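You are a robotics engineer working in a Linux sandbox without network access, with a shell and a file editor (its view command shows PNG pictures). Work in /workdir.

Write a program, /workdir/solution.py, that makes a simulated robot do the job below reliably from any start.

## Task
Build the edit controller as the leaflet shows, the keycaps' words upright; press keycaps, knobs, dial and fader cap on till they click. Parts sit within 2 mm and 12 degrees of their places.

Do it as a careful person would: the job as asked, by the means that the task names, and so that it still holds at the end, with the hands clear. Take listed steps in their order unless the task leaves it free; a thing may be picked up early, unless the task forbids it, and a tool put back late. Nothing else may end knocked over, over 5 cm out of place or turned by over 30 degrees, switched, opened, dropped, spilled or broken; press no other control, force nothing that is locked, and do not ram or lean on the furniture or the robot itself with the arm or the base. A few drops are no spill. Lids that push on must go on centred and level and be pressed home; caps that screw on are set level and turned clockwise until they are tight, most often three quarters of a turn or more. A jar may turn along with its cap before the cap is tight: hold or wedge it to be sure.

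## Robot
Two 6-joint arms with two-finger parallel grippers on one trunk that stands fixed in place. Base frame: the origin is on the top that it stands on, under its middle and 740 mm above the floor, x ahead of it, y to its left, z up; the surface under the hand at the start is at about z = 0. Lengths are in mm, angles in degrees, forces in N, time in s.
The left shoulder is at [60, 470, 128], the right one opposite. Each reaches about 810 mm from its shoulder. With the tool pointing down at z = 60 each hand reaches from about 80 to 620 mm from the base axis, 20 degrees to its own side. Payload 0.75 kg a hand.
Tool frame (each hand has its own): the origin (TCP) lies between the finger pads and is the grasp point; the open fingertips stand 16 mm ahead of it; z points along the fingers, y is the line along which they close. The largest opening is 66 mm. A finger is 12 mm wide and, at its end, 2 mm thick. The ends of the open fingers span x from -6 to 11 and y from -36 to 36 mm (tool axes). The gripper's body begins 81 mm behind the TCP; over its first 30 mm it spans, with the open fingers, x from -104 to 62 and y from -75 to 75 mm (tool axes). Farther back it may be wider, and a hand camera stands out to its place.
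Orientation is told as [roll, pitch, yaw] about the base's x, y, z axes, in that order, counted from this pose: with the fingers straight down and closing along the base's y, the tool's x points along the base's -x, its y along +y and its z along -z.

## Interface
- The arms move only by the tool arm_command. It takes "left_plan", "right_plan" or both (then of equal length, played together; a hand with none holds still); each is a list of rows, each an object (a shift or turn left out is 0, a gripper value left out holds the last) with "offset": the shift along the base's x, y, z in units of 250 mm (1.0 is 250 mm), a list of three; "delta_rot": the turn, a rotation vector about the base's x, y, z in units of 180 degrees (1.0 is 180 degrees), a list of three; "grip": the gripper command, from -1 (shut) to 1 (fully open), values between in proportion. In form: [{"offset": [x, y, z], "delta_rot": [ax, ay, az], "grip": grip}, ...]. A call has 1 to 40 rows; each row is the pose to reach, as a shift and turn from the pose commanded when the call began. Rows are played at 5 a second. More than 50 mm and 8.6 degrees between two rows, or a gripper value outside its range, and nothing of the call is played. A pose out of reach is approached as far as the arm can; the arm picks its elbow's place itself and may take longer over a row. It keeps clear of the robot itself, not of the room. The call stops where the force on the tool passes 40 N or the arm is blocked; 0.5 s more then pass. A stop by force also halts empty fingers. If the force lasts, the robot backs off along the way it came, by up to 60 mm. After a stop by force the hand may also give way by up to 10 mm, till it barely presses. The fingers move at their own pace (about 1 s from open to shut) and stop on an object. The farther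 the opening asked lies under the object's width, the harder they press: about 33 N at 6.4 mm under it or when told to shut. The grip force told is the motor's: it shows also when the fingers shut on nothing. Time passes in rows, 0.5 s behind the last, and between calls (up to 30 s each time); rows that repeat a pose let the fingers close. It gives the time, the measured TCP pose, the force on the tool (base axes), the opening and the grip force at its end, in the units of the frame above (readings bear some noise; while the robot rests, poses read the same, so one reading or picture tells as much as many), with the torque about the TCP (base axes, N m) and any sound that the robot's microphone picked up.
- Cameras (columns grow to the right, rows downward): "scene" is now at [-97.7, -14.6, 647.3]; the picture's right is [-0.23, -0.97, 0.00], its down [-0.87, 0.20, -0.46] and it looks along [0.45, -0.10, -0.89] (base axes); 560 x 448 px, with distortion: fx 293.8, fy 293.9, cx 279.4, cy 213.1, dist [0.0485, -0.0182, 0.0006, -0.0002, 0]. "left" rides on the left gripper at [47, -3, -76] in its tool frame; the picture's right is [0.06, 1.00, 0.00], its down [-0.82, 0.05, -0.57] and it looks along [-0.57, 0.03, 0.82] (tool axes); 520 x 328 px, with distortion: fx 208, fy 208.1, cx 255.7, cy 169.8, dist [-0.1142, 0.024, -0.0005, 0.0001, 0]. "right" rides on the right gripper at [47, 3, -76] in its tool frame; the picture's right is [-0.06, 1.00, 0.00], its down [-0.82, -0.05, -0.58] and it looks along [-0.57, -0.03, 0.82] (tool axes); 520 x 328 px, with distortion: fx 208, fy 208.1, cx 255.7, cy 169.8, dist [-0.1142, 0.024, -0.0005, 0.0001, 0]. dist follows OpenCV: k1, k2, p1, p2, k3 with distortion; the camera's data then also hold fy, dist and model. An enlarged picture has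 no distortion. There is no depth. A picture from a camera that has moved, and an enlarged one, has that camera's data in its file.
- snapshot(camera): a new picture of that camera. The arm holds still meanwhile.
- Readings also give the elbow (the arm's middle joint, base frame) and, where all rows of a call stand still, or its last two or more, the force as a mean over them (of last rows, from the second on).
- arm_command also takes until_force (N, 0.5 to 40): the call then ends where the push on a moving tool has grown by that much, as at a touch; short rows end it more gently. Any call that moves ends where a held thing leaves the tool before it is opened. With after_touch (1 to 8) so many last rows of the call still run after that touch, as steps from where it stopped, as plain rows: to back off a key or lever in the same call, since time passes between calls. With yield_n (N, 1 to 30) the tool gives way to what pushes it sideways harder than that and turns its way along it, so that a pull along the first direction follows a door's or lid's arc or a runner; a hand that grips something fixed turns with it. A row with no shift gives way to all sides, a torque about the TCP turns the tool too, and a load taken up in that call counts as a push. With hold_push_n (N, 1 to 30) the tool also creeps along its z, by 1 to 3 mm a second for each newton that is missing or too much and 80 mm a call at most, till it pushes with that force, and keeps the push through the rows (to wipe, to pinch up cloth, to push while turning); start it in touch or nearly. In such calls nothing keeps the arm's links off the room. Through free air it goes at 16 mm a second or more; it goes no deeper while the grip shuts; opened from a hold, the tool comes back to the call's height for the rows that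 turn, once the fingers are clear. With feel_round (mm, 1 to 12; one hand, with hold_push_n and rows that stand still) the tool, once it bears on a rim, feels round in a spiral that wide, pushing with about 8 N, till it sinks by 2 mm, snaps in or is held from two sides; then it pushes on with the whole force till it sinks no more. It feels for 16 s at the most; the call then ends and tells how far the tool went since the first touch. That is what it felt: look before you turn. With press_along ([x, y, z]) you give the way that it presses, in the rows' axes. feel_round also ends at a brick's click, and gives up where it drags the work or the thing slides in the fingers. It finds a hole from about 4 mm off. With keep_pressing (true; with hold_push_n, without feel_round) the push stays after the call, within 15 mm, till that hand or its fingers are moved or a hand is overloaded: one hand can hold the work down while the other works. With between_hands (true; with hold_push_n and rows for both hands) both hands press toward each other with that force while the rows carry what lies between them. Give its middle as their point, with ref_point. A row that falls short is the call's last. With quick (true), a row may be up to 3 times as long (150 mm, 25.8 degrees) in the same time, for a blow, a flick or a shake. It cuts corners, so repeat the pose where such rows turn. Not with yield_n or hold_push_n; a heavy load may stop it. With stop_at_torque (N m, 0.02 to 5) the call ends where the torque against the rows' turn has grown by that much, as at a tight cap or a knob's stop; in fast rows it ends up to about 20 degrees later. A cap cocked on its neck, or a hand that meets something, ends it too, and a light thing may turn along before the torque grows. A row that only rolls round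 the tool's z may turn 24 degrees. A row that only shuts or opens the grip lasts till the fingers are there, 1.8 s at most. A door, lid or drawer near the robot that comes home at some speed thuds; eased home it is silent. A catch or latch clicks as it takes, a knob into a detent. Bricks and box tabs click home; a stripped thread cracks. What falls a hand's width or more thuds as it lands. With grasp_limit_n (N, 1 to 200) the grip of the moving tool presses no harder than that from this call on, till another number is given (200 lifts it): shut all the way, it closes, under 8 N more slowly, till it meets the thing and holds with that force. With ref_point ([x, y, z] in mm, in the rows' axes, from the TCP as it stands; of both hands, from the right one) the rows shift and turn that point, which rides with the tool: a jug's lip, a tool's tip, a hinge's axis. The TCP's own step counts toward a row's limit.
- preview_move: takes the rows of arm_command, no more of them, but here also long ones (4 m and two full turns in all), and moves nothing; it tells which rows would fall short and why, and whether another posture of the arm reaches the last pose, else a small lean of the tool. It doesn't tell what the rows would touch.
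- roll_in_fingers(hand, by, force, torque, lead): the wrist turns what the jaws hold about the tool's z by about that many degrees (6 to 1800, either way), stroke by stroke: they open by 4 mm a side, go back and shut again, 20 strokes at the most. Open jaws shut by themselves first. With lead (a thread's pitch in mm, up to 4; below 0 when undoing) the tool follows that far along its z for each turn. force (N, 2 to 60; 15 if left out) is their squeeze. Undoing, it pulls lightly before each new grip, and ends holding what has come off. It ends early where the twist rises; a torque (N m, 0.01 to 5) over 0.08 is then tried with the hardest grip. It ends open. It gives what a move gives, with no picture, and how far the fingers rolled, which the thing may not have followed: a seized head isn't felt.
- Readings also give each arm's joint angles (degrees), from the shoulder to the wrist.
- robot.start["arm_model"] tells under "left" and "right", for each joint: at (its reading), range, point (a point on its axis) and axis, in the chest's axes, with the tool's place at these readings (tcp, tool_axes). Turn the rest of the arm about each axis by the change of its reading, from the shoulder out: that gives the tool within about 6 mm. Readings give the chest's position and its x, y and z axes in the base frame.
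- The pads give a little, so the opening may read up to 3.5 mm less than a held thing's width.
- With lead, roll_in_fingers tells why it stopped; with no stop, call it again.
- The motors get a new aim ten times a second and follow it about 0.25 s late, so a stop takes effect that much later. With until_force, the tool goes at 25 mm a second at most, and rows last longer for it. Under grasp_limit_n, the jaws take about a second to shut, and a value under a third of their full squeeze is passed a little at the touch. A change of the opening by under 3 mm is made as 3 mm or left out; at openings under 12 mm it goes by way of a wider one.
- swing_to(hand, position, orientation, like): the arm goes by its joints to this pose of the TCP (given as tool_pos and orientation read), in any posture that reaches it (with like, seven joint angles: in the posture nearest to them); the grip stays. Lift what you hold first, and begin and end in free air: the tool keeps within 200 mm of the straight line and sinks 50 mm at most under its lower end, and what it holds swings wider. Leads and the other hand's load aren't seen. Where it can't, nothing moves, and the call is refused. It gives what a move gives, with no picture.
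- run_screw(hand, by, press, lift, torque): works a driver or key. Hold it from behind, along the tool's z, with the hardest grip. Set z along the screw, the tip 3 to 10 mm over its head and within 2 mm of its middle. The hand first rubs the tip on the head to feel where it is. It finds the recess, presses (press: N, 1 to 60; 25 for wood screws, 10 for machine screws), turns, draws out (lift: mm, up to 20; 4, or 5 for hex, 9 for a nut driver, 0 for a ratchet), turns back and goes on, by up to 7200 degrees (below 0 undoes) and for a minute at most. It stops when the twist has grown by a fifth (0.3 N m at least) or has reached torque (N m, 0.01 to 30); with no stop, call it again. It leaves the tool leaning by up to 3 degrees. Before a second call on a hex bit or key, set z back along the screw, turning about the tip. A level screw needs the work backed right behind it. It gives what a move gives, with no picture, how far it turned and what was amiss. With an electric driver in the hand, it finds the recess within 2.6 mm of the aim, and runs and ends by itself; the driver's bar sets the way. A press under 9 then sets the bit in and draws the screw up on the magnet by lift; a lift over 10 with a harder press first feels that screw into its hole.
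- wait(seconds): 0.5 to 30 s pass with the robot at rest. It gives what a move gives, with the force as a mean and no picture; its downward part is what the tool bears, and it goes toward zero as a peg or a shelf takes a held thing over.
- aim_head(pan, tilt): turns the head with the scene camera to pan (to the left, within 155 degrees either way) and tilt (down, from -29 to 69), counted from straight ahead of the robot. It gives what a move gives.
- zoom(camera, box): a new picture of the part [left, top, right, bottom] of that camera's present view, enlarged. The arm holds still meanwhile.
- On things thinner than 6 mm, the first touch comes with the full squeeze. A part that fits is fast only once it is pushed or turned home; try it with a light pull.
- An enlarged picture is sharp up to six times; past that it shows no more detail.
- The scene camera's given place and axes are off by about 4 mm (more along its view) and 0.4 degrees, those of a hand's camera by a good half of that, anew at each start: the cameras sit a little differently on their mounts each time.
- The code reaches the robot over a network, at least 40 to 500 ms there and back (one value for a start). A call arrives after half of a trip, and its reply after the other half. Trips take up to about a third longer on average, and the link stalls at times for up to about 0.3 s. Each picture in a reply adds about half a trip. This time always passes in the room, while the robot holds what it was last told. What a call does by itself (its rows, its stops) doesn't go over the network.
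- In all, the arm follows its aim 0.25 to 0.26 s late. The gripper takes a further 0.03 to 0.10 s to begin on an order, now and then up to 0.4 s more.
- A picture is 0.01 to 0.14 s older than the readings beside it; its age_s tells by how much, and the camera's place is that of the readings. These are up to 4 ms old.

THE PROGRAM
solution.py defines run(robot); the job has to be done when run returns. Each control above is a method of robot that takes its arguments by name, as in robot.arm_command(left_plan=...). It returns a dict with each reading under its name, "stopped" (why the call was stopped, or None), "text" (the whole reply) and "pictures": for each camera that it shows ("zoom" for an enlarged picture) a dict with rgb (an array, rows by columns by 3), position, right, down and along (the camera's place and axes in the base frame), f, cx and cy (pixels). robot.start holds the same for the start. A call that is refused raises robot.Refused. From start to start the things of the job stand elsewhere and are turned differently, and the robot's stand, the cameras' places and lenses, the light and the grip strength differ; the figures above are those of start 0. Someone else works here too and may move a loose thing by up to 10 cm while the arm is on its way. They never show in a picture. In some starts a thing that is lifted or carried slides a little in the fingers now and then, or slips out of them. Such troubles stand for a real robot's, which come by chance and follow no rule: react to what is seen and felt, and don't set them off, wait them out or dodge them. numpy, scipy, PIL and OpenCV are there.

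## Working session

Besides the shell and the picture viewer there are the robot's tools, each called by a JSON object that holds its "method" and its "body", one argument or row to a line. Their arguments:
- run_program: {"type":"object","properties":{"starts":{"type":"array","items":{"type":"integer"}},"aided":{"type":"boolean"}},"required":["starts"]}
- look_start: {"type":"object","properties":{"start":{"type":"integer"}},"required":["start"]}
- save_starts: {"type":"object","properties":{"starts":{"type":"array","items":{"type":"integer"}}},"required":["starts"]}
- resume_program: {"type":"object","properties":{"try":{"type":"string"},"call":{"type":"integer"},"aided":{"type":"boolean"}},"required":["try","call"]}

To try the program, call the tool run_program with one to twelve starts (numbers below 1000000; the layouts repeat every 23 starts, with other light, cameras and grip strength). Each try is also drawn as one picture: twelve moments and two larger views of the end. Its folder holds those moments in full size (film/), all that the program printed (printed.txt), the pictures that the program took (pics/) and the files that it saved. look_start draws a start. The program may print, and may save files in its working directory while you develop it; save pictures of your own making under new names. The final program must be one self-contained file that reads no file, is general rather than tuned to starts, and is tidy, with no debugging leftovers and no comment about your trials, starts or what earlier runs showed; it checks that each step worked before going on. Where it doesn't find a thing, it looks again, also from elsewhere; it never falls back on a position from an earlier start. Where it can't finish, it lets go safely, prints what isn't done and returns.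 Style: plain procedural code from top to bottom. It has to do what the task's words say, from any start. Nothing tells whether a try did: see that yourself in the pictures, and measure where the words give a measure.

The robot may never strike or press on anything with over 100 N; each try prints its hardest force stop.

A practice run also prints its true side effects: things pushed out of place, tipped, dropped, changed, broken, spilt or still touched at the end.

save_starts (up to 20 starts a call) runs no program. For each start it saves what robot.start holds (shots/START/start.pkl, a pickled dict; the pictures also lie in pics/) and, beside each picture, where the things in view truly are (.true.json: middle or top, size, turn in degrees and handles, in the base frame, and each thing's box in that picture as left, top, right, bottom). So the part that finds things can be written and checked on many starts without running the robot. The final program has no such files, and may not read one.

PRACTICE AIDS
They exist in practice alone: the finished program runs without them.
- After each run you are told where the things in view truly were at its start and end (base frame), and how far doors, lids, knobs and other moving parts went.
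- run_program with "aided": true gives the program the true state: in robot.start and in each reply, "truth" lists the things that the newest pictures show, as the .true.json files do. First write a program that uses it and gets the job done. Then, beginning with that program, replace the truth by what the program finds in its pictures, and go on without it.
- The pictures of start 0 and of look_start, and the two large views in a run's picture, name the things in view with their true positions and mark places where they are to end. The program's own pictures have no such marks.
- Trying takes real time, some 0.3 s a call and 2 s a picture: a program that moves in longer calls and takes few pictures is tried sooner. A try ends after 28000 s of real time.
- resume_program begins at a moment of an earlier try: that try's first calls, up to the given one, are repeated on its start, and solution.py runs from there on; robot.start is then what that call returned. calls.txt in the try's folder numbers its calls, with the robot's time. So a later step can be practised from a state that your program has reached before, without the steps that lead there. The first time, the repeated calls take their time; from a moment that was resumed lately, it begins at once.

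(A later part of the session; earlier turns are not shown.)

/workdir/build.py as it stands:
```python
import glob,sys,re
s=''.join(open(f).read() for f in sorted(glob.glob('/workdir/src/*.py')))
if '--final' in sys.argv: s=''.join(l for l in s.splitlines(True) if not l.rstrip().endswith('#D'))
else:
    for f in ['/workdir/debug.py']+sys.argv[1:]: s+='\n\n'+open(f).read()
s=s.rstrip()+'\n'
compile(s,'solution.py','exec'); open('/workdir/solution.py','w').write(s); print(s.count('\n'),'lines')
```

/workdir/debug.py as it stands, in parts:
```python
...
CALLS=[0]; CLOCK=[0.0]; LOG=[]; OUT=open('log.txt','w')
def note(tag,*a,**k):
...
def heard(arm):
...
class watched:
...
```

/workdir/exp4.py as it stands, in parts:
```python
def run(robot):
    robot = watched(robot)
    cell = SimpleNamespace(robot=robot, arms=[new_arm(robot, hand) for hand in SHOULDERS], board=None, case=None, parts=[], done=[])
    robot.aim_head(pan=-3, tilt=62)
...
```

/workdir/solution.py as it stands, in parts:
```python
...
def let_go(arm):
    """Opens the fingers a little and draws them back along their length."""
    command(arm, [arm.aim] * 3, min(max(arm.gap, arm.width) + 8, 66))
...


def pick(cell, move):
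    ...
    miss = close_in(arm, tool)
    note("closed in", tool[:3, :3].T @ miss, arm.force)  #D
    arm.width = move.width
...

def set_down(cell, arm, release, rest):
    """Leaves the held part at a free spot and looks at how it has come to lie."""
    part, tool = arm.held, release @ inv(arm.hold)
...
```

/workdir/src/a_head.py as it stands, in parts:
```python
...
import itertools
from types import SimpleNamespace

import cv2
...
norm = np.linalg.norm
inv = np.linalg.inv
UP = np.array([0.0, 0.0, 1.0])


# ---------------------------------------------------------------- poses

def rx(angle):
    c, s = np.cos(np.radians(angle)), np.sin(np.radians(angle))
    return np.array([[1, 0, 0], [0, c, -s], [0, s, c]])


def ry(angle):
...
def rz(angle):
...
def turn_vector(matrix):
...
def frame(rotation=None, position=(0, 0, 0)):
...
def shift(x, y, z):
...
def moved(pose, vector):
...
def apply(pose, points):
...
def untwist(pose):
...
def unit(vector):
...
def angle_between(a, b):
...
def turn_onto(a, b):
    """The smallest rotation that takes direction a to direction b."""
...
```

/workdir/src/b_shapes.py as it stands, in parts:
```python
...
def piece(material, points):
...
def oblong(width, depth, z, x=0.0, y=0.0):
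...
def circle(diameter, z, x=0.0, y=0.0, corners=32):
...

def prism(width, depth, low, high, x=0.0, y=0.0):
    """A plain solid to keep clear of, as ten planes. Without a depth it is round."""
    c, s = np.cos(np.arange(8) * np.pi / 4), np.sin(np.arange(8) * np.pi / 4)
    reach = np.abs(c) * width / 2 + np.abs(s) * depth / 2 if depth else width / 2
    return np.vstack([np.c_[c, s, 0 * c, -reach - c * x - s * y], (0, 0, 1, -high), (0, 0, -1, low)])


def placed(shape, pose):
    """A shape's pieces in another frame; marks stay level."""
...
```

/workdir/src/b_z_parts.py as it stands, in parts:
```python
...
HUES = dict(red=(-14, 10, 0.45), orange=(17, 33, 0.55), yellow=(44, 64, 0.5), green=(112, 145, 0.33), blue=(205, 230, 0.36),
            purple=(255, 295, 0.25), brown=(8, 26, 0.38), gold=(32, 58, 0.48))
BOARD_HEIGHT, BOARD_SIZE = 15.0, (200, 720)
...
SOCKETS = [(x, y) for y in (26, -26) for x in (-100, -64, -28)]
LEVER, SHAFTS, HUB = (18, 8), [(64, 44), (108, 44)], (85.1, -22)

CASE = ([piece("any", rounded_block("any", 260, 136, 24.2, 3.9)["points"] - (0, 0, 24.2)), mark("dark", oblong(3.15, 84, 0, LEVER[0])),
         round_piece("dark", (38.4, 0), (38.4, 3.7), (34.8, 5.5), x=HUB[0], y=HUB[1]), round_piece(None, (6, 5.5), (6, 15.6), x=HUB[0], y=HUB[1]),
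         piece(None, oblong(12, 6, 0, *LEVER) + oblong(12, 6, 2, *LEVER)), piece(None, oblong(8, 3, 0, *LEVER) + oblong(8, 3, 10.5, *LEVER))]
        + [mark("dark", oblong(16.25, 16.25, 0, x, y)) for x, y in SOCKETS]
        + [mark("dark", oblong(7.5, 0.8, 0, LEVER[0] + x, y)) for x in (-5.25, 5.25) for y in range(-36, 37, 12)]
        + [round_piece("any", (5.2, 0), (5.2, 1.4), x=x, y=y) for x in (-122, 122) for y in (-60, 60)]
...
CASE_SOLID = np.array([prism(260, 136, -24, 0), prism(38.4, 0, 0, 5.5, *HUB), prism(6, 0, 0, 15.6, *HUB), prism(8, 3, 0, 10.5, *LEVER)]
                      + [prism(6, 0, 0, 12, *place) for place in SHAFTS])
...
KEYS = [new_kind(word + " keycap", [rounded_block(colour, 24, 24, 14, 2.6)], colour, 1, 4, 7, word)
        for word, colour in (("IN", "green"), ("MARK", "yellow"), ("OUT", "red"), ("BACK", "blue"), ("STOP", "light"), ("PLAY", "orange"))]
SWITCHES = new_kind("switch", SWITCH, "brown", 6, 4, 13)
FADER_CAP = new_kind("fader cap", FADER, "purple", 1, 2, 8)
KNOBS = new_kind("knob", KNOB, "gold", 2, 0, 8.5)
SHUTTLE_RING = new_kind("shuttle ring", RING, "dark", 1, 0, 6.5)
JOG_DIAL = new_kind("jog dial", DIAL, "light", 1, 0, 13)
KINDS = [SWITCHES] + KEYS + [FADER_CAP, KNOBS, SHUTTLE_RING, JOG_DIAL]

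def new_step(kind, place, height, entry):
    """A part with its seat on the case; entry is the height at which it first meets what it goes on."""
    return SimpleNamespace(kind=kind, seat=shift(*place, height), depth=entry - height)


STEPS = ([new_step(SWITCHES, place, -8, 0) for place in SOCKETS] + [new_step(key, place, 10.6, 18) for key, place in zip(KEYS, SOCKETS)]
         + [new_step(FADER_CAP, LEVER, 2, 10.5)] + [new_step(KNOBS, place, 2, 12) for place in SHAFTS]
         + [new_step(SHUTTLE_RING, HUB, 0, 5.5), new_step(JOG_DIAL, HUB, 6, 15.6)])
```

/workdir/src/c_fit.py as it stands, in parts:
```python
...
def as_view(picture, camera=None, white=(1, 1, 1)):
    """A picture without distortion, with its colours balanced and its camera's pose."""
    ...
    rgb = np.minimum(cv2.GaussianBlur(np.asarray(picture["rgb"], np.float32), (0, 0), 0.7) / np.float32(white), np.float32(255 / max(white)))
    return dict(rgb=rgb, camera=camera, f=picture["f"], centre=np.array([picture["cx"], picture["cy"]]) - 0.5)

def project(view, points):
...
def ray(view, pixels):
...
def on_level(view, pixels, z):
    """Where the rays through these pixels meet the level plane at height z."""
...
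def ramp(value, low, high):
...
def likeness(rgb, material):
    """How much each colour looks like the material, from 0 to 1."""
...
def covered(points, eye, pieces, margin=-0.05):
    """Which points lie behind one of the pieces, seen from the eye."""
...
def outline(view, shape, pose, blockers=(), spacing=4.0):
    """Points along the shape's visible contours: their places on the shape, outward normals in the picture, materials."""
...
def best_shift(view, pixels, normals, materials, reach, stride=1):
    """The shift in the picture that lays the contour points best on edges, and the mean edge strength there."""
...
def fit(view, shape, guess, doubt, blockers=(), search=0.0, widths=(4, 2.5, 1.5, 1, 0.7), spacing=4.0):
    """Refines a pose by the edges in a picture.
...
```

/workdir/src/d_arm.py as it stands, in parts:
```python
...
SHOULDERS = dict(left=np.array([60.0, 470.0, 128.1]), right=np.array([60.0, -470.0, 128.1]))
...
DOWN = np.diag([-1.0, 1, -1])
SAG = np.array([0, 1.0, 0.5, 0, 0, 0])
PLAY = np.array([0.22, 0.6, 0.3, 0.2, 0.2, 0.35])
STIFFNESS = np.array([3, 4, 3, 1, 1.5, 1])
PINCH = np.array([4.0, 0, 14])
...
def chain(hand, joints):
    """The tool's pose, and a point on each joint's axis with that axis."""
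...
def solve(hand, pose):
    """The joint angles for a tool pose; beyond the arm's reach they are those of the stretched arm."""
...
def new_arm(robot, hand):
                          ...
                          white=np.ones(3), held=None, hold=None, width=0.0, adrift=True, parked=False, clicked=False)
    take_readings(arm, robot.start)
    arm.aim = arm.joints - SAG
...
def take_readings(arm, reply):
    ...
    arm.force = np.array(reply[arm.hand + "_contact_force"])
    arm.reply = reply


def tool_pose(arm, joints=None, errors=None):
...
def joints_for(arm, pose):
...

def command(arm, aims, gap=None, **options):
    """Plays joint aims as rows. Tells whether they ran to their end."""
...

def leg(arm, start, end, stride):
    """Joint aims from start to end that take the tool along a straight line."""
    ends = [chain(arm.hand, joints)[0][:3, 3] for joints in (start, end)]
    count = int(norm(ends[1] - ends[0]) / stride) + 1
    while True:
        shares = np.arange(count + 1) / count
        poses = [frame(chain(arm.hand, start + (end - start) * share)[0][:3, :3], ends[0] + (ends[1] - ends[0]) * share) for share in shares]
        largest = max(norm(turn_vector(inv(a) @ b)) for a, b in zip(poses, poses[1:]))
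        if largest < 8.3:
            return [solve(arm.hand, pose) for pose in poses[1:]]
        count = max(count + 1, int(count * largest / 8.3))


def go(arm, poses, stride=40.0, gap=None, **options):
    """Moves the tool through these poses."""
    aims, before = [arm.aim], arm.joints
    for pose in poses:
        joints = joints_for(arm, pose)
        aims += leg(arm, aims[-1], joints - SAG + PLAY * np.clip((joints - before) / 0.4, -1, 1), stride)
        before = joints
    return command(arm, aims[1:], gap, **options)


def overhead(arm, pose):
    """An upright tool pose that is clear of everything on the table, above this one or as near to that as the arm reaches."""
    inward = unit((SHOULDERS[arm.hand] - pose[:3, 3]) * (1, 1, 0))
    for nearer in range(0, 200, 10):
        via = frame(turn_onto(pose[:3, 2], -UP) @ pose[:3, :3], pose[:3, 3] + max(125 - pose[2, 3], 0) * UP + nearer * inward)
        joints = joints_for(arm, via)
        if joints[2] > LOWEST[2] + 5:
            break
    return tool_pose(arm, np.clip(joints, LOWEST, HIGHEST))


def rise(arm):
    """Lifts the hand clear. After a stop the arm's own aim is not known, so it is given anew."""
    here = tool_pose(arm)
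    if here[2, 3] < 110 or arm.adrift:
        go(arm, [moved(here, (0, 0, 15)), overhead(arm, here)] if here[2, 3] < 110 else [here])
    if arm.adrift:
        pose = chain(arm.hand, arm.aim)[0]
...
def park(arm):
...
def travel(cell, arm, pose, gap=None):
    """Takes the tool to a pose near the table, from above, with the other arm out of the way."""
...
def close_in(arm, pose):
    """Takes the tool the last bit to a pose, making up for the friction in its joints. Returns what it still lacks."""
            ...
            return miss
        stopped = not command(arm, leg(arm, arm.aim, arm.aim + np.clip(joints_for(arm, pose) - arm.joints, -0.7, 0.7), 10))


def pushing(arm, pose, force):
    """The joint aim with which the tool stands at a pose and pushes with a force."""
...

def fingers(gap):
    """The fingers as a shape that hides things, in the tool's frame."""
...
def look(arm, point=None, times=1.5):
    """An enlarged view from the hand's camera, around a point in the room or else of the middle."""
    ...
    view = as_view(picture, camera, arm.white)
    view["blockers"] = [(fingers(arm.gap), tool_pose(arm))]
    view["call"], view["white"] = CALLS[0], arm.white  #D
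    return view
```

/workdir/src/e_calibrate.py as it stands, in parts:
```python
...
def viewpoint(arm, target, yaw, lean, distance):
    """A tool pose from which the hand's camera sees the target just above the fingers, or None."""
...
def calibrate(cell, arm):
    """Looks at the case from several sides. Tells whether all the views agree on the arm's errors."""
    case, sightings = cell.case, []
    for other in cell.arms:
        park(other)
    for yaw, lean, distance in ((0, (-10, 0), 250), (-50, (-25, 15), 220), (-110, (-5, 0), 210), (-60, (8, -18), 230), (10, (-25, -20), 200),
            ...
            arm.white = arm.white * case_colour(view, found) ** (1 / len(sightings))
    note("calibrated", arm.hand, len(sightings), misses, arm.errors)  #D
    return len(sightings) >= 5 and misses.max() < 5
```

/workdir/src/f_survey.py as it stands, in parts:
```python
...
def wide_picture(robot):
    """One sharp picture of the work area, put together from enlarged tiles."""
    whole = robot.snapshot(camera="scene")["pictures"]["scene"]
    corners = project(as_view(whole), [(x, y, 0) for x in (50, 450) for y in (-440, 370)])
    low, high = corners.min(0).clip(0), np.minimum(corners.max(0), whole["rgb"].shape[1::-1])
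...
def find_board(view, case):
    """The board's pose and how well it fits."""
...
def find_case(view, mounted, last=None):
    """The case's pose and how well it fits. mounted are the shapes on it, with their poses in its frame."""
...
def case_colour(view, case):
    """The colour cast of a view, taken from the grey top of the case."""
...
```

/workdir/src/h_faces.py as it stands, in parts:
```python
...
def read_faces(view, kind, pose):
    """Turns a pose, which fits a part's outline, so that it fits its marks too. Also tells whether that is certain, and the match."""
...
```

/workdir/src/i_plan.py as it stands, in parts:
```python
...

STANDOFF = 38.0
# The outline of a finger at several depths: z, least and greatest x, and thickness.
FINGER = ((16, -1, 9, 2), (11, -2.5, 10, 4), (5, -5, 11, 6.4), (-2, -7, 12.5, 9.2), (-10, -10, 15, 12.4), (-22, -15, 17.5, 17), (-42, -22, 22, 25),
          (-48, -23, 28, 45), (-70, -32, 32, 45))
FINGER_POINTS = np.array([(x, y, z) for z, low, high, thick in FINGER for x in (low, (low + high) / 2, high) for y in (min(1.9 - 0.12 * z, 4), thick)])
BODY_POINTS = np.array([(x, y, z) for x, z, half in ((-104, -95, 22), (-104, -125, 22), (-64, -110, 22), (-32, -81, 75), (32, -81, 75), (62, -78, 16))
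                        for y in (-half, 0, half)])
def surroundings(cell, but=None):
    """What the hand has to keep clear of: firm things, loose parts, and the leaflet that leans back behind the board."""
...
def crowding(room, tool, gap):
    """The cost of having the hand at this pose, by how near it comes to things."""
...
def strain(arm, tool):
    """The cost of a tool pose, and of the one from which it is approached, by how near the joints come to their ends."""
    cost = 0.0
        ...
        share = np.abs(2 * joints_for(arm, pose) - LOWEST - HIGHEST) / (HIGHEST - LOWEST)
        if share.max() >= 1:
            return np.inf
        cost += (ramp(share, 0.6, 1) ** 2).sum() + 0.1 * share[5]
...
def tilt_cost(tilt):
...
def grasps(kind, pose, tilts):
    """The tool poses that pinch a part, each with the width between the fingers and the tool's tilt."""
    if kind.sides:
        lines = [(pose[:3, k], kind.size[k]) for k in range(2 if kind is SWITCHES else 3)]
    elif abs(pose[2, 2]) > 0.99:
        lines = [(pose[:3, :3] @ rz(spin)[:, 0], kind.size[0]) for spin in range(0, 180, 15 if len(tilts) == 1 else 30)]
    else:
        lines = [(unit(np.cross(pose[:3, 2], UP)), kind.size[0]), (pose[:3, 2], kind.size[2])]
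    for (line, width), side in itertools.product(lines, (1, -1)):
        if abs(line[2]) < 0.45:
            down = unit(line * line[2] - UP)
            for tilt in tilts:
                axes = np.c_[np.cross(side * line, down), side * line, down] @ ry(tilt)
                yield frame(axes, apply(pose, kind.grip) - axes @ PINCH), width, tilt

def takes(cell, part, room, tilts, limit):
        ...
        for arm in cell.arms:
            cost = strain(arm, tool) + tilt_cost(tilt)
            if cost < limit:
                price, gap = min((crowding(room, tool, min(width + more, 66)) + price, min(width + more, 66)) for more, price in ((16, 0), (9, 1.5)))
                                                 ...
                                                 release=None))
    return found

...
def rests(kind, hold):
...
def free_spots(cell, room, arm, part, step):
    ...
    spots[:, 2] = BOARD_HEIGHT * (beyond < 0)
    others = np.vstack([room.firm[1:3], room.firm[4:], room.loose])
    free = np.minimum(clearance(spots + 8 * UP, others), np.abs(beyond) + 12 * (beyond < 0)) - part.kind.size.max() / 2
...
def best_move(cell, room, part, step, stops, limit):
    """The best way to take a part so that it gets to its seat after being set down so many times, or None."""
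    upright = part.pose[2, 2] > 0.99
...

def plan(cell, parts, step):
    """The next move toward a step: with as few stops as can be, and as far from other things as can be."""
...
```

```bash
cd /workdir; cat > t_x.py <<'E'
from dev import *
O=pickle.load(open('runs/016_start12/prev.pkl','rb'))
X=[];Y=[]
for h,tool,t in O:
    q=solve(h,tool); _,pl,_=chain(h,q); w=pl[3]; e=pl[2]
    X.append((tool,w,e)); Y.append('row 2' in t)
Y=np.array(Y); print(Y.sum(),len(Y), sum('row 1' in t and 'row 2' not in t for _,_,t in O))
def dist(p,lean,x0): return np.hypot(p[:,0]-x0+lean*p[:,2],p[:,1])
res=[]
for lean in np.arange(0,.4,.04):
  for x0 in (-20,-10,0,10):
    for ext in (0,15,30,45):
      for body in (0,0.5,1):
        d=[]
        for tool,w,e in X:
            a=np.linspace(0,1,12)[:,None]
            pts=np.vstack([e+(w+ext*unit(w-e)-e)*a, w+(apply(tool,(0,0,-80))-w)*a]); 
            v=dist(pts,lean,x0).min()
            if body: v=min(v,dist(apply(tool,BODY_POINTS),lean,x0).min()+(45 if body==1 else 25))
            d.append(v)
        d=np.array(d); thr=d[Y].max(); res.append(((d[~Y]<=thr).sum(),thr,d[~Y].min(),lean,x0,ext,body))
for r in sorted(res)[:10]: print(np.array(r))
print(np.array([r for r in sorted(res) if r[3]==0 and r[4]==0][:4]))
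E
python3 t_x.py
```

```text
104 320 75
[ 79.   113.5   28.9    0.28 -20.     0.     1.  ]
[ 81.   113.5   20.83   0.28 -20.    15.     1.  ]
[ 82.    86.66  14.94   0.2  -20.     0.     0.5 ]
[ 84.    86.66   3.4    0.2  -20.    15.     0.5 ]
[ 84.   109.83  21.17   0.24 -20.     0.     1.  ]
[ 84.   109.95  27.99   0.32 -10.     0.     1.  ]
[ 84.   113.5   20.65   0.28 -20.    30.     1.  ]
[ 84.   118.25  37.2    0.32 -20.     0.     1.  ]
[ 85.   114.2   36.25   0.36 -10.     0.     1.  ]
[ 86.    86.66  13.55   0.2  -20.    30.     0.5 ]
[[152.    81.43  11.38   0.     0.     0.     1.  ]
 [155.    81.43   9.15   0.     0.    15.     1.  ]
 [160.    81.43   6.18   0.     0.    30.     1.  ]
 [160.    99.33  11.38   0.     0.     0.     0.  ]]
```

```bash
cd /workdir; cat >> t_x.py <<'E'
import re,collections
print(collections.Counter(re.sub(r'[-\d.]+','#',t)[:110] for _,_,t in O).most_common(8))
im=np.full((700,1400,3),255,np.uint8)
for (h,tool,t),(_,w,e),y in zip(O,X,Y):
    o=(350,350) if h=='left' else (1050,350)
    P=lambda p:(int(o[0]-p[1]*2),int(o[1]-p[0]*2))
    bad='body' in t and y
    cv2.circle(im,P(w),5,(0,0,255) if bad else (0,160,0) if not y else (255,0,0),-1)
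    cv2.line(im,P(w),P(w+0.1*(tool[:3,3]-w)),(90,90,90),1)
    cv2.circle(im,o,3,(0,0,0),-1); cv2.circle(im,o,200,(0,0,0),1)
cv2.imwrite('m.png',im)
E
python3 t_x.py | tail -1
```

```text
[('every row is in reach', 141), ("left hand would fall short: row # (row #: the arm would meet the robot's body; short by # mm and # degrees; no", 50), ("right hand would fall short: row # (row #: the arm would meet the robot's body; short by # mm and # degrees; n", 49), ('left hand would fall short: row #, # (row #: joint # at its end (# is at the shoulder); short by # mm and # de', 34), ('right hand would fall short: row #, # (row #: joint # at its end (# is at the shoulder); short by # mm and # d', 34), ("left hand would fall short: row # (row #: the arm would meet the robot's body; short by # mm and # degrees; an", 5), ("right hand would fall short: row #, # (row #: the arm would meet the robot's body; short by # mm and # degrees", 5), ("left hand would fall short: row #, # (row #: the arm would meet the robot's body; short by # mm and # degrees;", 2)]
```

View /workdir/m.png

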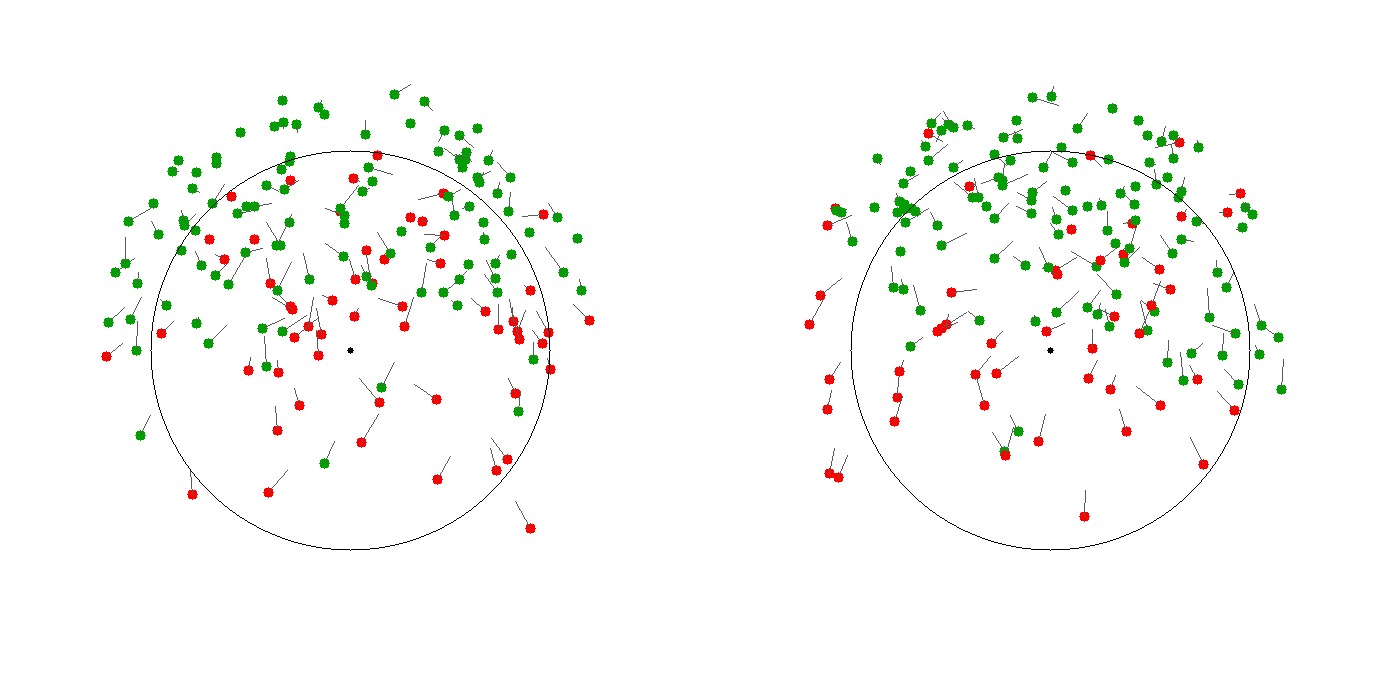

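```bash
cd /workdir; cat > t_x.py <<'E'
from dev import *
O=pickle.load(open('runs/016_start12/prev.pkl','rb'))
P=[];Y=[]
f=FINGER_POINTS+(0,33,0)
HP=np.vstack([f,f*(1,-1,1),BODY_POINTS,[(x,y,z) for x in(-30,30) for y in (-30,30) for z in(-110,-140,-170,-200,-225)]])
for h,tool,t in O:
    _,pl,_=chain(h,solve(h,tool)); a=np.linspace(0.4,1,8)[:,None]
    P.append(np.vstack([apply(tool,HP),pl[2]+(pl[3]-pl[2])*a])); Y.append('row 2' in t or ', 2' in t[:45])
P=np.array(P);Y=np.array(Y); print(Y.sum())
res=[]
for x0,lean,taper in itertools.product((-40,-30,-20,-10,0,10),(0,.1,.2,.3,.4,.5),(0,.1,.2,.3)):
    d=(np.hypot(P[...,0]-x0+lean*P[...,2],P[...,1])+taper*P[...,2]).min(1)
    thr=np.sort(d[Y])[-2]; res.append(((d[~Y]<=thr).sum(),thr,d[Y].max(),d[~Y].min(),x0,lean,taper))
for r in sorted(res)[:8]: print(np.array(r))
print(np.array([r for r in sorted(res) if r[4]==0 and r[5]==0]))
E
python3 t_x.py
```

```text
179
[121.    75.89  81.61   5.1   10.     0.2    0.  ]
[121.    85.55  93.07  24.57   0.     0.1    0.1 ]
[122.    84.07  88.44   8.4    0.     0.2    0.  ]
[122.    93.22  95.83   9.77 -10.     0.2    0.  ]
[122.    94.4   99.63  22.81 -10.     0.1    0.1 ]
[123.    96.44 104.65  34.6  -10.     0.     0.2 ]
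[123.   103.49 106.81  28.21 -20.     0.1    0.1 ]
[123.   104.76 110.92  43.77 -20.     0.     0.2 ]
[[127.   105.42 111.01  41.45   0.     0.     0.3 ]
 [129.    93.56  98.69  28.84   0.     0.     0.2 ]
 [131.    69.86  71.24   3.63   0.     0.     0.  ]
 [131.    81.71  85.24  16.24   0.     0.     0.1 ]]
```

```bash
cd /workdir; cat > t_x.py <<'E'
from dev import *
O=pickle.load(open('runs/016_start12/prev.pkl','rb'))
print([t for _,_,t in O if 'joint' in t][:3])
O=[o for o in O if 'joint' not in o[2]]
P=[];Y=[]
f=FINGER_POINTS+(0,33,0)
HP=np.vstack([f,f*(1,-1,1),BODY_POINTS,[(x,y,z) for x in(-30,30) for y in (-30,30) for z in(-110,-140,-170,-200,-225)]])
for h,tool,t in O:
    _,pl,_=chain(h,solve(h,tool)); a=np.linspace(0.4,1,8)[:,None]
    P.append(np.vstack([apply(tool,HP),pl[2]+(pl[3]-pl[2])*a])); Y.append('body' in t)
P=np.array(P);Y=np.array(Y); print(Y.sum(),len(Y))
res=[]
for x0,lean,taper in itertools.product((-40,-30,-20,-10,0,10),(0,.1,.2,.3,.4,.5),(0,.1,.2,.3)):
    d=(np.hypot(P[...,0]-x0+lean*P[...,2],P[...,1])+taper*P[...,2]).min(1)
    thr=np.sort(d[Y])[-2]; res.append(((d[~Y]<=thr).sum(),thr,d[Y].max(),d[~Y].min(),x0,lean,taper))
for r in sorted(res)[:8]: print(np.array(r))
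print(np.array([r for r in sorted(res) if r[4]==0 and r[5]==0]))
import re
d=np.hypot(P[...,0],P[...,1]); 
for k in np.argsort(-d.min(1)):
    if Y[k] and d[k].min()>45: print(P[k,d[k].argmin()], d[k].min().round(), re.findall('short by [^;]*',O[k][2]))
E
python3 t_x.py
```

```text
['left hand would fall short: row 1, 2 (row 1: joint 6 at its end (1 is at the shoulder); short by 138.0 mm and 29.0 degrees; no clear posture reaches the last pose from here; it does with the tool turned by [-6.0, 9.0, -11.0] degrees about the base axes)', 'left hand would fall short: row 1, 2 (row 1: joint 6 at its end (1 is at the shoulder); short by 170.0 mm and 53.0 degrees; no clear posture reaches the last pose from here; it does with the tool turned by [-22.0, 12.0, -16.0] degrees about the base axes)', 'left hand would fall short: row 1, 2 (row 1: joint 6 at its end (1 is at the shoulder); short by 194.0 mm and 52.0 degrees; no clear posture reaches the last pose from here; it does with the tool turned by [-26.0, 15.0, 0.0] degrees about the base axes)']
111 252
[ 41.    80.45  96.33  31.3  -40.     0.2    0.  ]
[ 46.    35.06  44.58   2.14 -10.     0.     0.  ]
[ 49.    50.88  53.57   4.31 -30.     0.     0.  ]
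[ 49.    69.29  82.23  15.68 -40.     0.1    0.  ]
[ 51.    43.68  45.26  10.24 -20.     0.     0.  ]
[ 53.    60.78  63.49  11.06 -40.     0.     0.  ]
[ 53.    75.02  86.59  22.02 -30.     0.2    0.  ]
[ 58.    65.74  72.51  10.03 -30.     0.1    0.  ]
[[62.   46.62 54.56 16.24  0.    0.    0.1 ]
 [64.   33.79 46.11  3.63  0.    0.    0.  ]
 [71.   61.39 61.81 28.84  0.    0.    0.2 ]
 [97.   83.25 83.52 41.45  0.    0.    0.3 ]]
[-11.93  44.54  94.45] 46.0 ['short by 12.0 mm and 2.0 degrees']
```

```bash
cd /workdir; cp -r src /tmp/src_014; grep -h " after \| case 0\| hold " runs/014_start*/log.txt | awk '{k=$3" "($3=="case"?"":$4); for(i=4;i<=7;i++) if($i ~ /^[01]\.[0-9][0-9]$/){v=$i;break}; n[k]++; s[k]+=v; if(!(k in m)||v<m[k])m[k]=v} END{for(k in n) print k,n[k],s[k]/n[k],m[k]}' | sort
python3 - <<'E'
import re
def sub(f,a,b,n=1):
    s=open(f).read(); assert s.count(a)>=1,(f,a); open(f,'w').write(s.replace(a,b) if n==0 else s.replace(a,b,n))
def cut(f,a,b,new):
    s=open(f).read(); i=s.index(a); j=s.index(b,i) if b else len(s); open(f,'w').write(s[:i]+new+s[j:])
f='src/b_shapes.py'
sub(f,'\n\n\n\n\ndef prism','\n\n\ndef prism')
open(f,'a').write('\n\n# ---------------------------------------------------------------- the controller and its parts\n\n')
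f='src/b_z_parts.py'
sub(f,'RING, "dark", 1, 0, 6.5)','RING, "dark", 1, 0, 9)')
sub(f,'LEVER, SHAFTS, HUB =','RING_WALL = 8.8\nLEVER, SHAFTS, HUB =')
cut(f,'def new_step',None,'''def new_step(kind, place, height, entry):
    """A part with its seat on the case; entry is the height at which it first meets what it goes on."""
    return SimpleNamespace(kind=kind, seat=shift(*place, height), depth=entry - height, clicks=kind not in (SWITCHES, SHUTTLE_RING))


STEPS = ([new_step(SWITCHES, place, -8, 0) for place in SOCKETS] + [new_step(key, place, 11.7, 18) for key, place in zip(KEYS, SOCKETS)]
         + [new_step(FADER_CAP, LEVER, 1.5, 10.5)] + [new_step(KNOBS, place, 2, 12) for place in SHAFTS]
         + [new_step(SHUTTLE_RING, HUB, 0, 5.5), new_step(JOG_DIAL, HUB, 5.7, 15.6)])


''')
# identity comparisons for records
sub('src/a_head.py','from types import SimpleNamespace\n','')
sub('src/a_head.py','UP = np.array([0.0, 0.0, 1.0])\n','''UP = np.array([0.0, 0.0, 1.0])


class Record:
    """Named values; unlike a dict, one record equals no other."""

    def __init__(self, **values):
        self.__dict__.update(values)
''')
import glob
for f in glob.glob('src/*.py')+glob.glob('t_*.py')+glob.glob('exp*.py'):
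    s=open(f).read()
    if 'SimpleNamespace' in s and (f.startswith('src') or 'from dev' in s or f in('exp4.py',)): open(f,'w').write(s.replace('SimpleNamespace','Record'))
f='src/d_arm.py'
cut(f,'    arm = Record(robot','    take_readings(arm, robot.start)','''    arm = Record(robot=robot, hand=hand, mount=frame(axes @ rx(-0.27), (47.2, -3 * side, -76.3)), errors=np.zeros(18), white=np.ones(3),
                 held=None, hold=None, width=0.0, adrift=True, parked=False, clicks=0)
''')
sub(f,'''    arm.reply = reply
''','''    arm.clicks += any(word in str(reply.get("heard")) for word in ("snap", "click"))
    arm.reply = reply  #D
''')
cut(f,'def command(','def overhead(','''def leg(arm, start, end, stride):
    """Joint aims from start to end that take the tool along a straight line."""
    ends = [chain(arm.hand, joints)[0][:3, 3] for joints in (start, end)]
    count = int(norm(ends[1] - ends[0]) / stride) + 1
    while True:
        shares = np.arange(count + 1) / count
        poses = [frame(chain(arm.hand, start + (end - start) * share)[0][:3, :3], ends[0] + (ends[1] - ends[0]) * share) for share in shares]
        largest = max(norm(turn_vector(inv(a) @ b)) for a, b in zip(poses, poses[1:]))
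        if largest < 8.3:
            return [solve(arm.hand, pose) for pose in poses[1:-1]] + [end]
        count = max(count + 1, int(count * largest / 8.3))


def command(arm, aims, gap=None, stride=45.0):
    """Plays joint aims as rows of at most this stride. Tells whether they ran to their end."""
    aims = [aim for start, end in zip([arm.aim] + aims, aims) for aim in leg(arm, start, end, stride)]
    arm.parked = False
    for first in range(0, len(aims), 20):
        start, rows = chain(arm.hand, arm.aim)[0], []
        for aim in aims[first:first + 20]:
            pose = chain(arm.hand, aim)[0]
            rows.append(dict(offset=((pose[:3, 3] - start[:3, 3]) / 250).tolist(), delta_rot=(turn_vector(pose @ inv(start)) / 180).tolist()))
            if gap is not None:
                rows[-1]["grip"] = float(np.clip(gap / 33 - 1, -1, 1))
        reply = arm.robot.arm_command(**{arm.hand + "_plan": rows})
        take_readings(arm, reply)
        if reply["stopped"]:
            note("STOP", arm.hand, reply["stopped"], tool_pose(arm)[:3, 3])  #D
            arm.aim, arm.adrift = arm.joints, True
            return False
        arm.aim = aim
    return True


def go(arm, poses, stride=40.0, gap=None):
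    """Moves the tool through these poses. Tells whether it got to the last."""
    aims, before = [], arm.joints
    for pose in poses:
        joints = joints_for(arm, pose)
        aims.append(joints - SAG + PLAY * np.clip((joints - before) / 0.4, -1, 1))
        before = joints
    there = command(arm, aims, gap, stride) and np.abs(arm.joints - joints).max() < 3
    if not there: note("SHORT", arm.hand, arm.joints - joints, joints, heard(arm))  #D
    arm.adrift = arm.adrift or not there
    return there


''')
sub(f,'command(arm, leg(arm, arm.aim, arm.aim + np.clip(joints_for(arm, pose) - arm.joints, -0.7, 0.7), 10))','command(arm, [arm.aim + np.clip(joints_for(arm, pose) - arm.joints, -0.7, 0.7)], None, 10)')
cut(f,'def pushing(','def fingers(','''def pushing(arm, joints, force):
    """The joint aim with which the arm stands at these angles and pushes with a force."""
    tool, places, axes = chain(arm.hand, joints + arm.errors[:6])
    return joints - SAG + np.cross(axes, apply(tool, PINCH) - places) @ force / 1000 / STIFFNESS


def bear(arm, up, force):
    """Pushes down with this force from where the tool is."""
    return command(arm, [(arm.aim + 3 * pushing(arm, arm.joints, -force * up)) / 4] + [pushing(arm, arm.joints, -force * up)] * 2, None, 15)


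def lower(arm, pose, up, sink):
    """Lowers the tool to a pose and, with a light push, this far beyond. The joints come in from the same side each time, so a miss repeats."""
    course = [(22, 0, 1), (22, 0, 0.5), (20, 0, 0.2)] + [(height, 0, 0) for height in (17, 14, 11, 8, 6, 4, 2, 0)]
    course += [(-sink * share, sink * push, 0) for share, push in ((0.35, 0), (0.7, 0.1), (1, 0.3), (1, 0.55), (1, 0.8))]
    return command(arm, [pushing(arm, joints_for(arm, moved(pose, height * up)), -force * up) + (0.2 - back) * np.array([1, 0, 0, 1, 0, 1.5])
                         for height, force, back in course], None, 15)


''')
sub(f,'''    view["call"], view["white"] = CALLS[0], arm.white  #D
''','''    view["call"], view["white"] = CALLS[0], arm.white  #D
    creep = picture["position"] - (chain(arm.hand, arm.joints)[0] @ arm.mount)[:3, 3]  #D
    if norm(creep) > 0.9: note("CREEP", creep)  #D
''')
E
cat > src/g_parts.py <<'E'
# ---------------------------------------------------------------- finding the parts

def firm_solids(cell):
    """The head's pole with its foot, the table, the board, the case, and what is mounted on that."""
    fixed = np.array([prism(100, 0, 0, 25), prism(70, 0, 0, 700), prism(4000, 4000, -200, 0), prism(*BOARD_SIZE, -BOARD_HEIGHT, 0) @ inv(cell.board)])
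    return np.vstack([fixed, CASE_SOLID @ inv(cell.case)] + [step.kind.solid @ inv(cell.case @ step.seat) for step in cell.done])


def clearance(points, solids):
    """How far each point is at least from these solids; below zero inside them."""
    return (solids[..., :3] @ points.T + solids[..., 3:]).max(1).min(0, initial=1000)


def middle(part):
    return apply(part.pose, part.kind.middle)


def come_to_rest(solids, view, kind, pose):
    """Slides a part along the line of sight to where it rests on one of the solids, past those that it only brushes."""
    centre = apply(pose, kind.middle)
    sight = unit(centre - view["camera"][:3, 3])
    rates = (solids[..., :3] @ sight)[..., None] + 1e-9
    crossings = -(solids[..., :3] @ apply(pose, kind.skin).T + solids[..., 3:]) / rates
    enter, leave = np.where(rates < 0, crossings, -np.inf).max(1), np.where(rates > 0, crossings, np.inf).min(1)
    first, last = np.where(enter < leave, enter, np.inf).min(1), np.where(enter < leave, leave, -np.inf).max(1)
    touches = [k for k in np.argsort(first) if first[k] < np.inf and not ((first < first[k] - 1) & (last > first[k])).any()]
    borne = [k for k in touches if (solids[k, :8] @ np.r_[centre + first[k] * sight, 1]).max() < 1]
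    return moved(pose, sight * first[(borne + touches)[0]]) if touches else pose


def leads(view, kind, scale):
    """Where a part of this kind may be: pixels, each with the point of the part that would show there. scale is in pixels a mm."""
    shrink = min(1.0, 1 / scale)
    rgb = cv2.resize(view["rgb"], None, fx=shrink, fy=shrink, interpolation=cv2.INTER_AREA)
    signs = [(kind.colour, kind.size[:2].mean() / 3, kind.size[2] * (1 if kind is JOG_DIAL else 0.65))]
    if kind is SWITCHES:
        signs = [("brown", 3.5, 21), ("light", 5, 13)]
    found = []
    for colour, radius, height in signs:
        if colour in HUES:
            like = likeness(rgb, colour)
        else:
            like = np.log(rgb.min(-1) + 30) if colour == "light" else -np.log(rgb.max(-1) + 30)
        radius *= scale * shrink
        blob = cv2.GaussianBlur(like, (0, 0), radius) - cv2.GaussianBlur(like, (0, 0), 2 * radius)
        rows, columns = np.nonzero((blob == cv2.dilate(blob, np.ones((2 * int(radius) + 3,) * 2))) & (blob > 0.04))
        order = np.argsort(-blob[rows, columns])[:kind.count + (4 if colour in HUES else 14)]
        found += [((np.array([columns[k], rows[k]]) + 0.5) / shrink - 0.5, height * UP) for k in order]
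    return found


def attitudes(kind):
    """The ways a part can be turned, in groups: upright, lying or upside down, and leaning."""
    spins = np.arange(0, 360 / kind.sides, 15) if kind.sides else [0]
    yaws = np.arange(0, 360 if kind is SWITCHES else 180, 15)
    lying = [rz(yaw) @ rx(90) @ rz(spin) for yaw in yaws for spin in ((0, 90) if kind.sides == 2 else (0,))]
    upturned = [rz(spin) @ rx(180) for spin in spins] if kind in (FADER_CAP, JOG_DIAL) else []
    tilts = (22, 45, 68, 112, 135) if kind in (SWITCHES, FADER_CAP) else (22, 45, 68)
    leaning = [rz(yaw) @ rx(tilt) @ rz(spin - yaw) for tilt in tilts for yaw in np.arange(0, 360, 45 if tilt == 22 else 30) for spin in spins[::2]]
    return [rz(spin) for spin in spins], (lying if kind is not SHUTTLE_RING else []) + upturned, leaning


def about_middle(pose, kind, spread):
    """Turns a covariance in the room's axes, about a part's middle, into one for twists of its pose."""
    change = np.kron(np.eye(2), pose[:3, :3].T)
    change[:3, 3:] = np.radians(np.cross(np.eye(3), kind.middle)) @ pose[:3, :3].T
    return change @ spread @ change.T


def refine(solids, view, kind, pose, leaning, blockers):
    """Fits a resting part more closely; unless it leans, it only slides and turns on its support."""
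    scale = view["f"] / norm(pose[:3, 3] - view["camera"][:3, 3])
    score = 0.0
    for widths in (np.array([1.2, 0.8, 0.6]) * scale, np.maximum(np.array([0.5, 0.35]) * scale, 0.8)):
        pose = come_to_rest(solids, view, kind, pose)
        spread = np.diag(np.square([3, 3, 2, 8, 8, 8] if leaning else [3, 3, 0.3, 0.2, 0.2, 8]))
        pose, score, _ = fit(view, kind.shape, pose, about_middle(pose, kind, spread), blockers, 0, widths, 1.3 * scale)
    return pose, score


def locate(cell, view, kind, pixel, point, groups):
    """The best pose for a part of this kind, of which this point shows at this pixel, and how well it fits."""
    blockers, solids = view["blockers"] + [(CASE[:1], cell.case)], firm_solids(cell)[2:]
    near = (solids[..., :3] @ on_level(view, pixel, 45) + solids[..., 3]).max(1) < 45
    solids, best = solids[near | (np.arange(len(solids)) < 2)], (None, 0.0)
    for group in groups:
        tries = []
        for axes in attitudes(kind)[group]:
            pose = come_to_rest(solids, view, kind, frame(axes, on_level(view, pixel, 30) - axes @ point))
            scale = view["f"] / norm(pose[:3, 3] - view["camera"][:3, 3])
            places, normals, materials = outline(view, kind.shape, pose, blockers, 2.2 * scale)
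            if len(places) >= 10:
                pixels = project(view, apply(pose, places))
                offset, strength = best_shift(view, pixels, normals, materials, max(int(kind.size.max() / 4 * scale), 2), max(int(scale / 1.5), 1))
                tries.append((strength, moved(pose, view["camera"][:3, :2] @ offset / scale)))
        for _, pose in sorted(tries, key=lambda one: -one[0])[:2 + 2 * group]:
            pose, score = refine(solids, view, kind, pose, group == 2, blockers)
            score += 0.1 * ramp(read_faces(view, kind, pose)[2], 0.5, 0.7) * bool(kind.word) - 0.04 * group
            if score > best[1]:
                best = pose, score
        if best[1] > (0.92 if kind.word else 0.8):
            break
    return best


def missing(cell, kind):
    """How many parts of a kind are neither mounted, nor held, nor known to lie somewhere."""
    return kind.count - sum(one.kind is kind for one in cell.done + cell.parts + [arm.held for arm in cell.arms if arm.held])


def find_parts(cell, view, kinds):
    """Adds the missing parts of these kinds that show in a view to the loose parts."""
    eye = view["camera"][:3, 3]
    scale = view["f"] / norm(eye - (cell.board[:3, 3] if eye[2] > 400 else on_level(view, np.array(view["rgb"].shape[1::-1]) / 2, 20)))
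    taken = [(step.kind, cell.case @ step.seat) for step in cell.done] + [(part.kind, part.pose) for part in cell.parts]
    open_leads = [(kind, pixel, point, (None, 0.0)) for kind in kinds if missing(cell, kind) for pixel, point in leads(view, kind, scale)]
    for group, least in ((0, 0.78), (1, 0.7), (2, 0.55)):
        hulls = [piece(None, apply(pose, kind.points)) for kind, pose in taken] + [piece(None, circle(90, 0) + circle(90, 30))]
        tried = []
        for kind, pixel, point, best in open_leads:
            place = on_level(view, pixel[None], 0)
            behind = apply(inv(cell.board), place[0])[0] > BOARD_SIZE[0] / 2 + 35
            if missing(cell, kind) and ray(view, pixel)[2] < -0.3 and not covered(place, eye, hulls)[0] and not (behind and group):
                pose, score = locate(cell, view, kind, pixel, point, (group,))
                if pose is not None and any(norm(apply(pose, kind.middle) - spot) < 15 for spot in cell.empty):
                    score = score * (score > 0.8)
                tried.append((kind, pixel, point, max(best, (pose, score - 0.1 * behind), key=lambda r: r[1])))
        open_leads = sorted(tried, key=lambda lead: -lead[3][1])
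        for kind, _, _, (pose, score) in open_leads:
            if score > least and missing(cell, kind) and all(norm(apply(pose, kind.middle) - apply(there, other.middle))
                                                             > 0.4 * (kind.size.min() + other.size.min()) + 2 for other, there in taken):
                pose, certain, _ = read_faces(view, kind, pose)
                cell.parts.append(Record(kind=kind, pose=pose, known=certain and abs(pose[2, 2]) > 0.99 and score > 0.78, looks=[], seen_close=False))
                note("part", kind.name, score, middle(cell.parts[-1]), angle_between(pose[:3, 2], UP), certain)  #D
                taken.append((kind, pose))


def mounted_shapes(cell):
    return [(step.kind.shape, step.seat) for step in cell.done]


def head_view(cell):
    """Looks over the table with the arms out of the way, and notes where the case is. Returns the view, or None without a case."""
    for arm in cell.arms:
        park(arm)
    picture = wide_picture(cell.robot)
    if cell.board is None:
        view = as_view(picture)
        case, score = find_case(view, [])
        if score < 0.6:
            return None
        board = find_board(view, case)[0]
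        cell.board = frame(rz(turn_vector(board)[2]), (board[0, 3], board[1, 3], BOARD_HEIGHT))
        cell.eye, cell.white = cell.board @ inv(board) @ view["camera"], case_colour(view, case)
    view = as_view(picture, cell.eye, cell.white)
    case, score = find_case(view, mounted_shapes(cell), cell.case)
    note("survey", score, untwist(case), untwist(cell.board), view=view, pose=case, board=cell.board)  #D
    if score < 0.6:
        return None
    cell.case = case
    return view


def take_stock(cell, view):
    """Checks that what only rests on the case is still there, and finds the loose parts anew, but for those just seen from close by."""
    for step in list(cell.done):
        if not step.clicks and not any(other.clicks and norm((other.seat - step.seat)[:2, 3]) < 1 for other in cell.done):
            others = [(other.kind.shape, cell.case @ other.seat) for other in cell.done if other is not step]
            score = fit(view, step.kind.shape, cell.case @ step.seat, [0.7, 0.7, 0.7, 1, 1, 2], others, 0, (2, 1.5, 1, 1), 2.5)[1]
            note("still", step.kind.name, score)  #D
            if score < 0.45:
                cell.done.remove(step)
    cell.parts = [part for part in cell.parts if part.seen_close]
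    find_parts(cell, view, KINDS)


def survey(cell):
    view = head_view(cell)
    if view is not None:
        take_stock(cell, view)


E
python3 - <<'E'
def sub(f,a,b,n=1):
    s=open(f).read(); assert s.count(a)>=1,(f,a); open(f,'w').write(s.replace(a,b) if n==0 else s.replace(a,b,n))
def cut(f,a,b,new):
    s=open(f).read(); i=s.index(a); j=s.index(b,i) if b else len(s); open(f,'w').write(s[:i]+new+s[j:])
f='/workdir/src/b_z_parts.py'
cut(f,'    return Record(name=name','KEYS =','''    corners = points[::max(len(points) // 16, 1)]
    skin = np.unique(np.vstack([points] + [(corners[:, None] * share + corners * (1 - share)).reshape(-1, 3) for share in (0.3, 0.5)]), axis=0)
    return Record(name=name, shape=shape, colour=colour, count=count, sides=sides, grip=grip * UP, word=word, points=points, skin=skin, size=size,
                  middle=size * UP / 2, solid=np.array(solid))


''')
sub('/workdir/src/c_fit.py','''picture["cy"]]) - 0.5)''','''picture["cy"]]) - 0.5, blockers=[])''')
f='/workdir/src/i_plan.py'
sub(f,'''    """The cost of a tool pose, and of the one from which it is approached, by how near the joints come to their ends."""''',
'''    """The cost of a tool pose, and of the one from which it is approached, by how near the joints come to their ends and the arm to the pole."""''')
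sub(f,'''        if share.max() >= 1:
''','''        shoulder, wrist = SHOULDERS[arm.hand][:2] - POLE, apply(pose, (0, 0, -199.7))[:2] - POLE
        nearest = shoulder + (wrist - shoulder) * np.clip(shoulder @ (shoulder - wrist) / norm(wrist - shoulder) ** 2, 0, 1)
        if share.max() >= 1 or norm(nearest) < 75 or (wrist[0] < 0 and wrist[1] * shoulder[1] < 0):
''')
sub(f,'STANDOFF = 38.0\n','STANDOFF = 38.0\nPOLE = np.array([-10.0, 0])\n')
sub(f,'''    if kind.sides:
        lines = [(pose[:3, k], kind.size[k]) for k in range(2 if kind is SWITCHES else 3)]
    elif abs(pose[2, 2]) > 0.99:
''','''    if kind.sides:
        lines = [(pose[:3, k], kind.size[k]) for k in range(2 if kind is SWITCHES else 3)]
    elif kind is SHUTTLE_RING:
        lines = [(pose[:3, :3] @ rz(spin)[:, 0], RING_WALL) for spin in range(0, 360, 30)]
    elif abs(pose[2, 2]) > 0.99:
''')
sub(f,'''    """The tool poses that pinch a part, each with the width between the fingers and the tool's tilt."""''',
'''    """The tool poses that pinch a part, each with the width between the fingers and the tool's tilt. The rubber ring is taken by its wall."""''')
sub(f,'''            down = unit(line * line[2] - UP)
''','''            down = unit(line * line[2] - UP)
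            point = apply(pose, kind.grip) + line * (kind.size[0] - width) / 2 * (kind is SHUTTLE_RING)
''')
sub(f,'yield frame(axes, apply(pose, kind.grip) - axes @ PINCH), width, tilt','yield frame(axes, point - axes @ PINCH), width, tilt')
sub(f,'''            cost = strain(arm, tool) + tilt_cost(tilt)
''','''            failed = sum(other is arm and norm(untwist(inv(pose) @ tool) / (15, 15, 15, 20, 20, 20)) < 1 for other, pose in cell.failures)
            cost = strain(arm, tool) + tilt_cost(tilt) + 7 * failed
''')
cut(f,'                    found.append(Record(arm=arm','    return found','''                    found.append(Record(arm=arm, part=part, tool=tool, width=width, gap=gap, hold=inv(tool) @ part.pose, cost=cost + price, release=None))
''')
sub(f,'room.firm[1:3], room.firm[4:]','room.firm[:2], room.firm[4:]')
cut(f,'def plan(',None,'''def plan(cell, parts, step, fewest):
    """The next move toward a step: with as few stops as can be, but the fewest at least, and as far from other things as can be."""
    for limit, stops in itertools.product((10, 22, 60), range(fewest, 4)):
        moves = [move for move in (best_move(cell, surroundings(cell, part), part, step, stops, limit) for part in parts) if move]
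        if moves:
            return min(moves, key=lambda move: move.cost)
    return None
''')
sub('/workdir/src/f_survey.py','for x in (50, 450) for y in (-440, 370)','for x in (40, 460) for y in (-450, 390)')
E
cat > src/j_act.py <<'E'


# ---------------------------------------------------------------- looking at a part from the hand

def recognise(cell, arm, part, times):
    """Looks for a part where it is expected, or near there, and notes its pose and whether that is sure. Tells whether it was seen."""
    kind, centre = part.kind, middle(part)
    view = look(arm, centre, times * min(45 / kind.size[0], 1))
    scale = view["f"] / norm(centre - view["camera"][:3, 3])
    tilt = 0.5 if abs(part.pose[2, 2]) > 0.999 else 3
    spread = about_middle(part.pose, kind, np.diag(np.square([5, 5, 1.5, tilt, tilt, 6])))
    pose, score, _ = max((fit(view, kind.shape, part.pose, spread, view["blockers"] + [(CASE[:1], cell.case)], search,
                              np.array([1.5, 1, 0.6, 0.4, 0.35]) * scale, 1.2 * scale) for search in (3, 9)), key=lambda r: r[1])
    note("see", kind.name, score, untwist(inv(part.pose) @ pose), view=view, guess=part.pose, pose=pose, case=cell.case, tool=tool_pose(arm), gap=arm.gap)  #D
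    if score < (0.7 if part.known else 0.8):
        near = [lead for lead in leads(view, kind, scale) if norm(lead[0] - project(view, centre)) < 22 * scale][:2]
        other, rival = max([locate(cell, view, kind, *lead, (0, 1, 2)) for lead in near], key=lambda r: r[1], default=(None, 0))
        note("locate", len(near), rival, None if other is None else untwist(inv(part.pose) @ other))  #D
        if rival > score:
            pose, score = other, rival
    if score < 0.55:
        part.known = False
        return False
    read, certain, _ = read_faces(view, kind, pose)
    note("faces", certain, _, norm(turn_vector(inv(pose) @ read))) if kind.word else 0  #D
    part.known = certain or (part.known and norm(turn_vector(inv(part.pose) @ pose)) < 20)
    part.pose, part.seen_close = read if certain or not part.known else pose, True
    return True


def inspect(cell, part):
    """Looks at a part from the side, so as to see how it lies; each further look is from elsewhere. Tells whether it may still be there."""
    centre, room, options = middle(part), surroundings(cell), []
    between = np.vstack([room.firm, surroundings(cell, part).loose])
    for arm, yaw, tilt in itertools.product(cell.arms, range(0, 360, 30), (-15, 5)):
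        axes = rz(yaw) @ DOWN @ ry(tilt)
        tool = frame(axes, centre - axes @ (-35, 0, 78))
        sight = unit(apply(tool, arm.mount[:3, 3]) - centre)
        cost = strain(arm, tool) + crowding(room, tool, 66) + 8 * ramp(clearance(centre + np.outer(np.arange(12, 80, 6), sight), between).min(), 8, 0)
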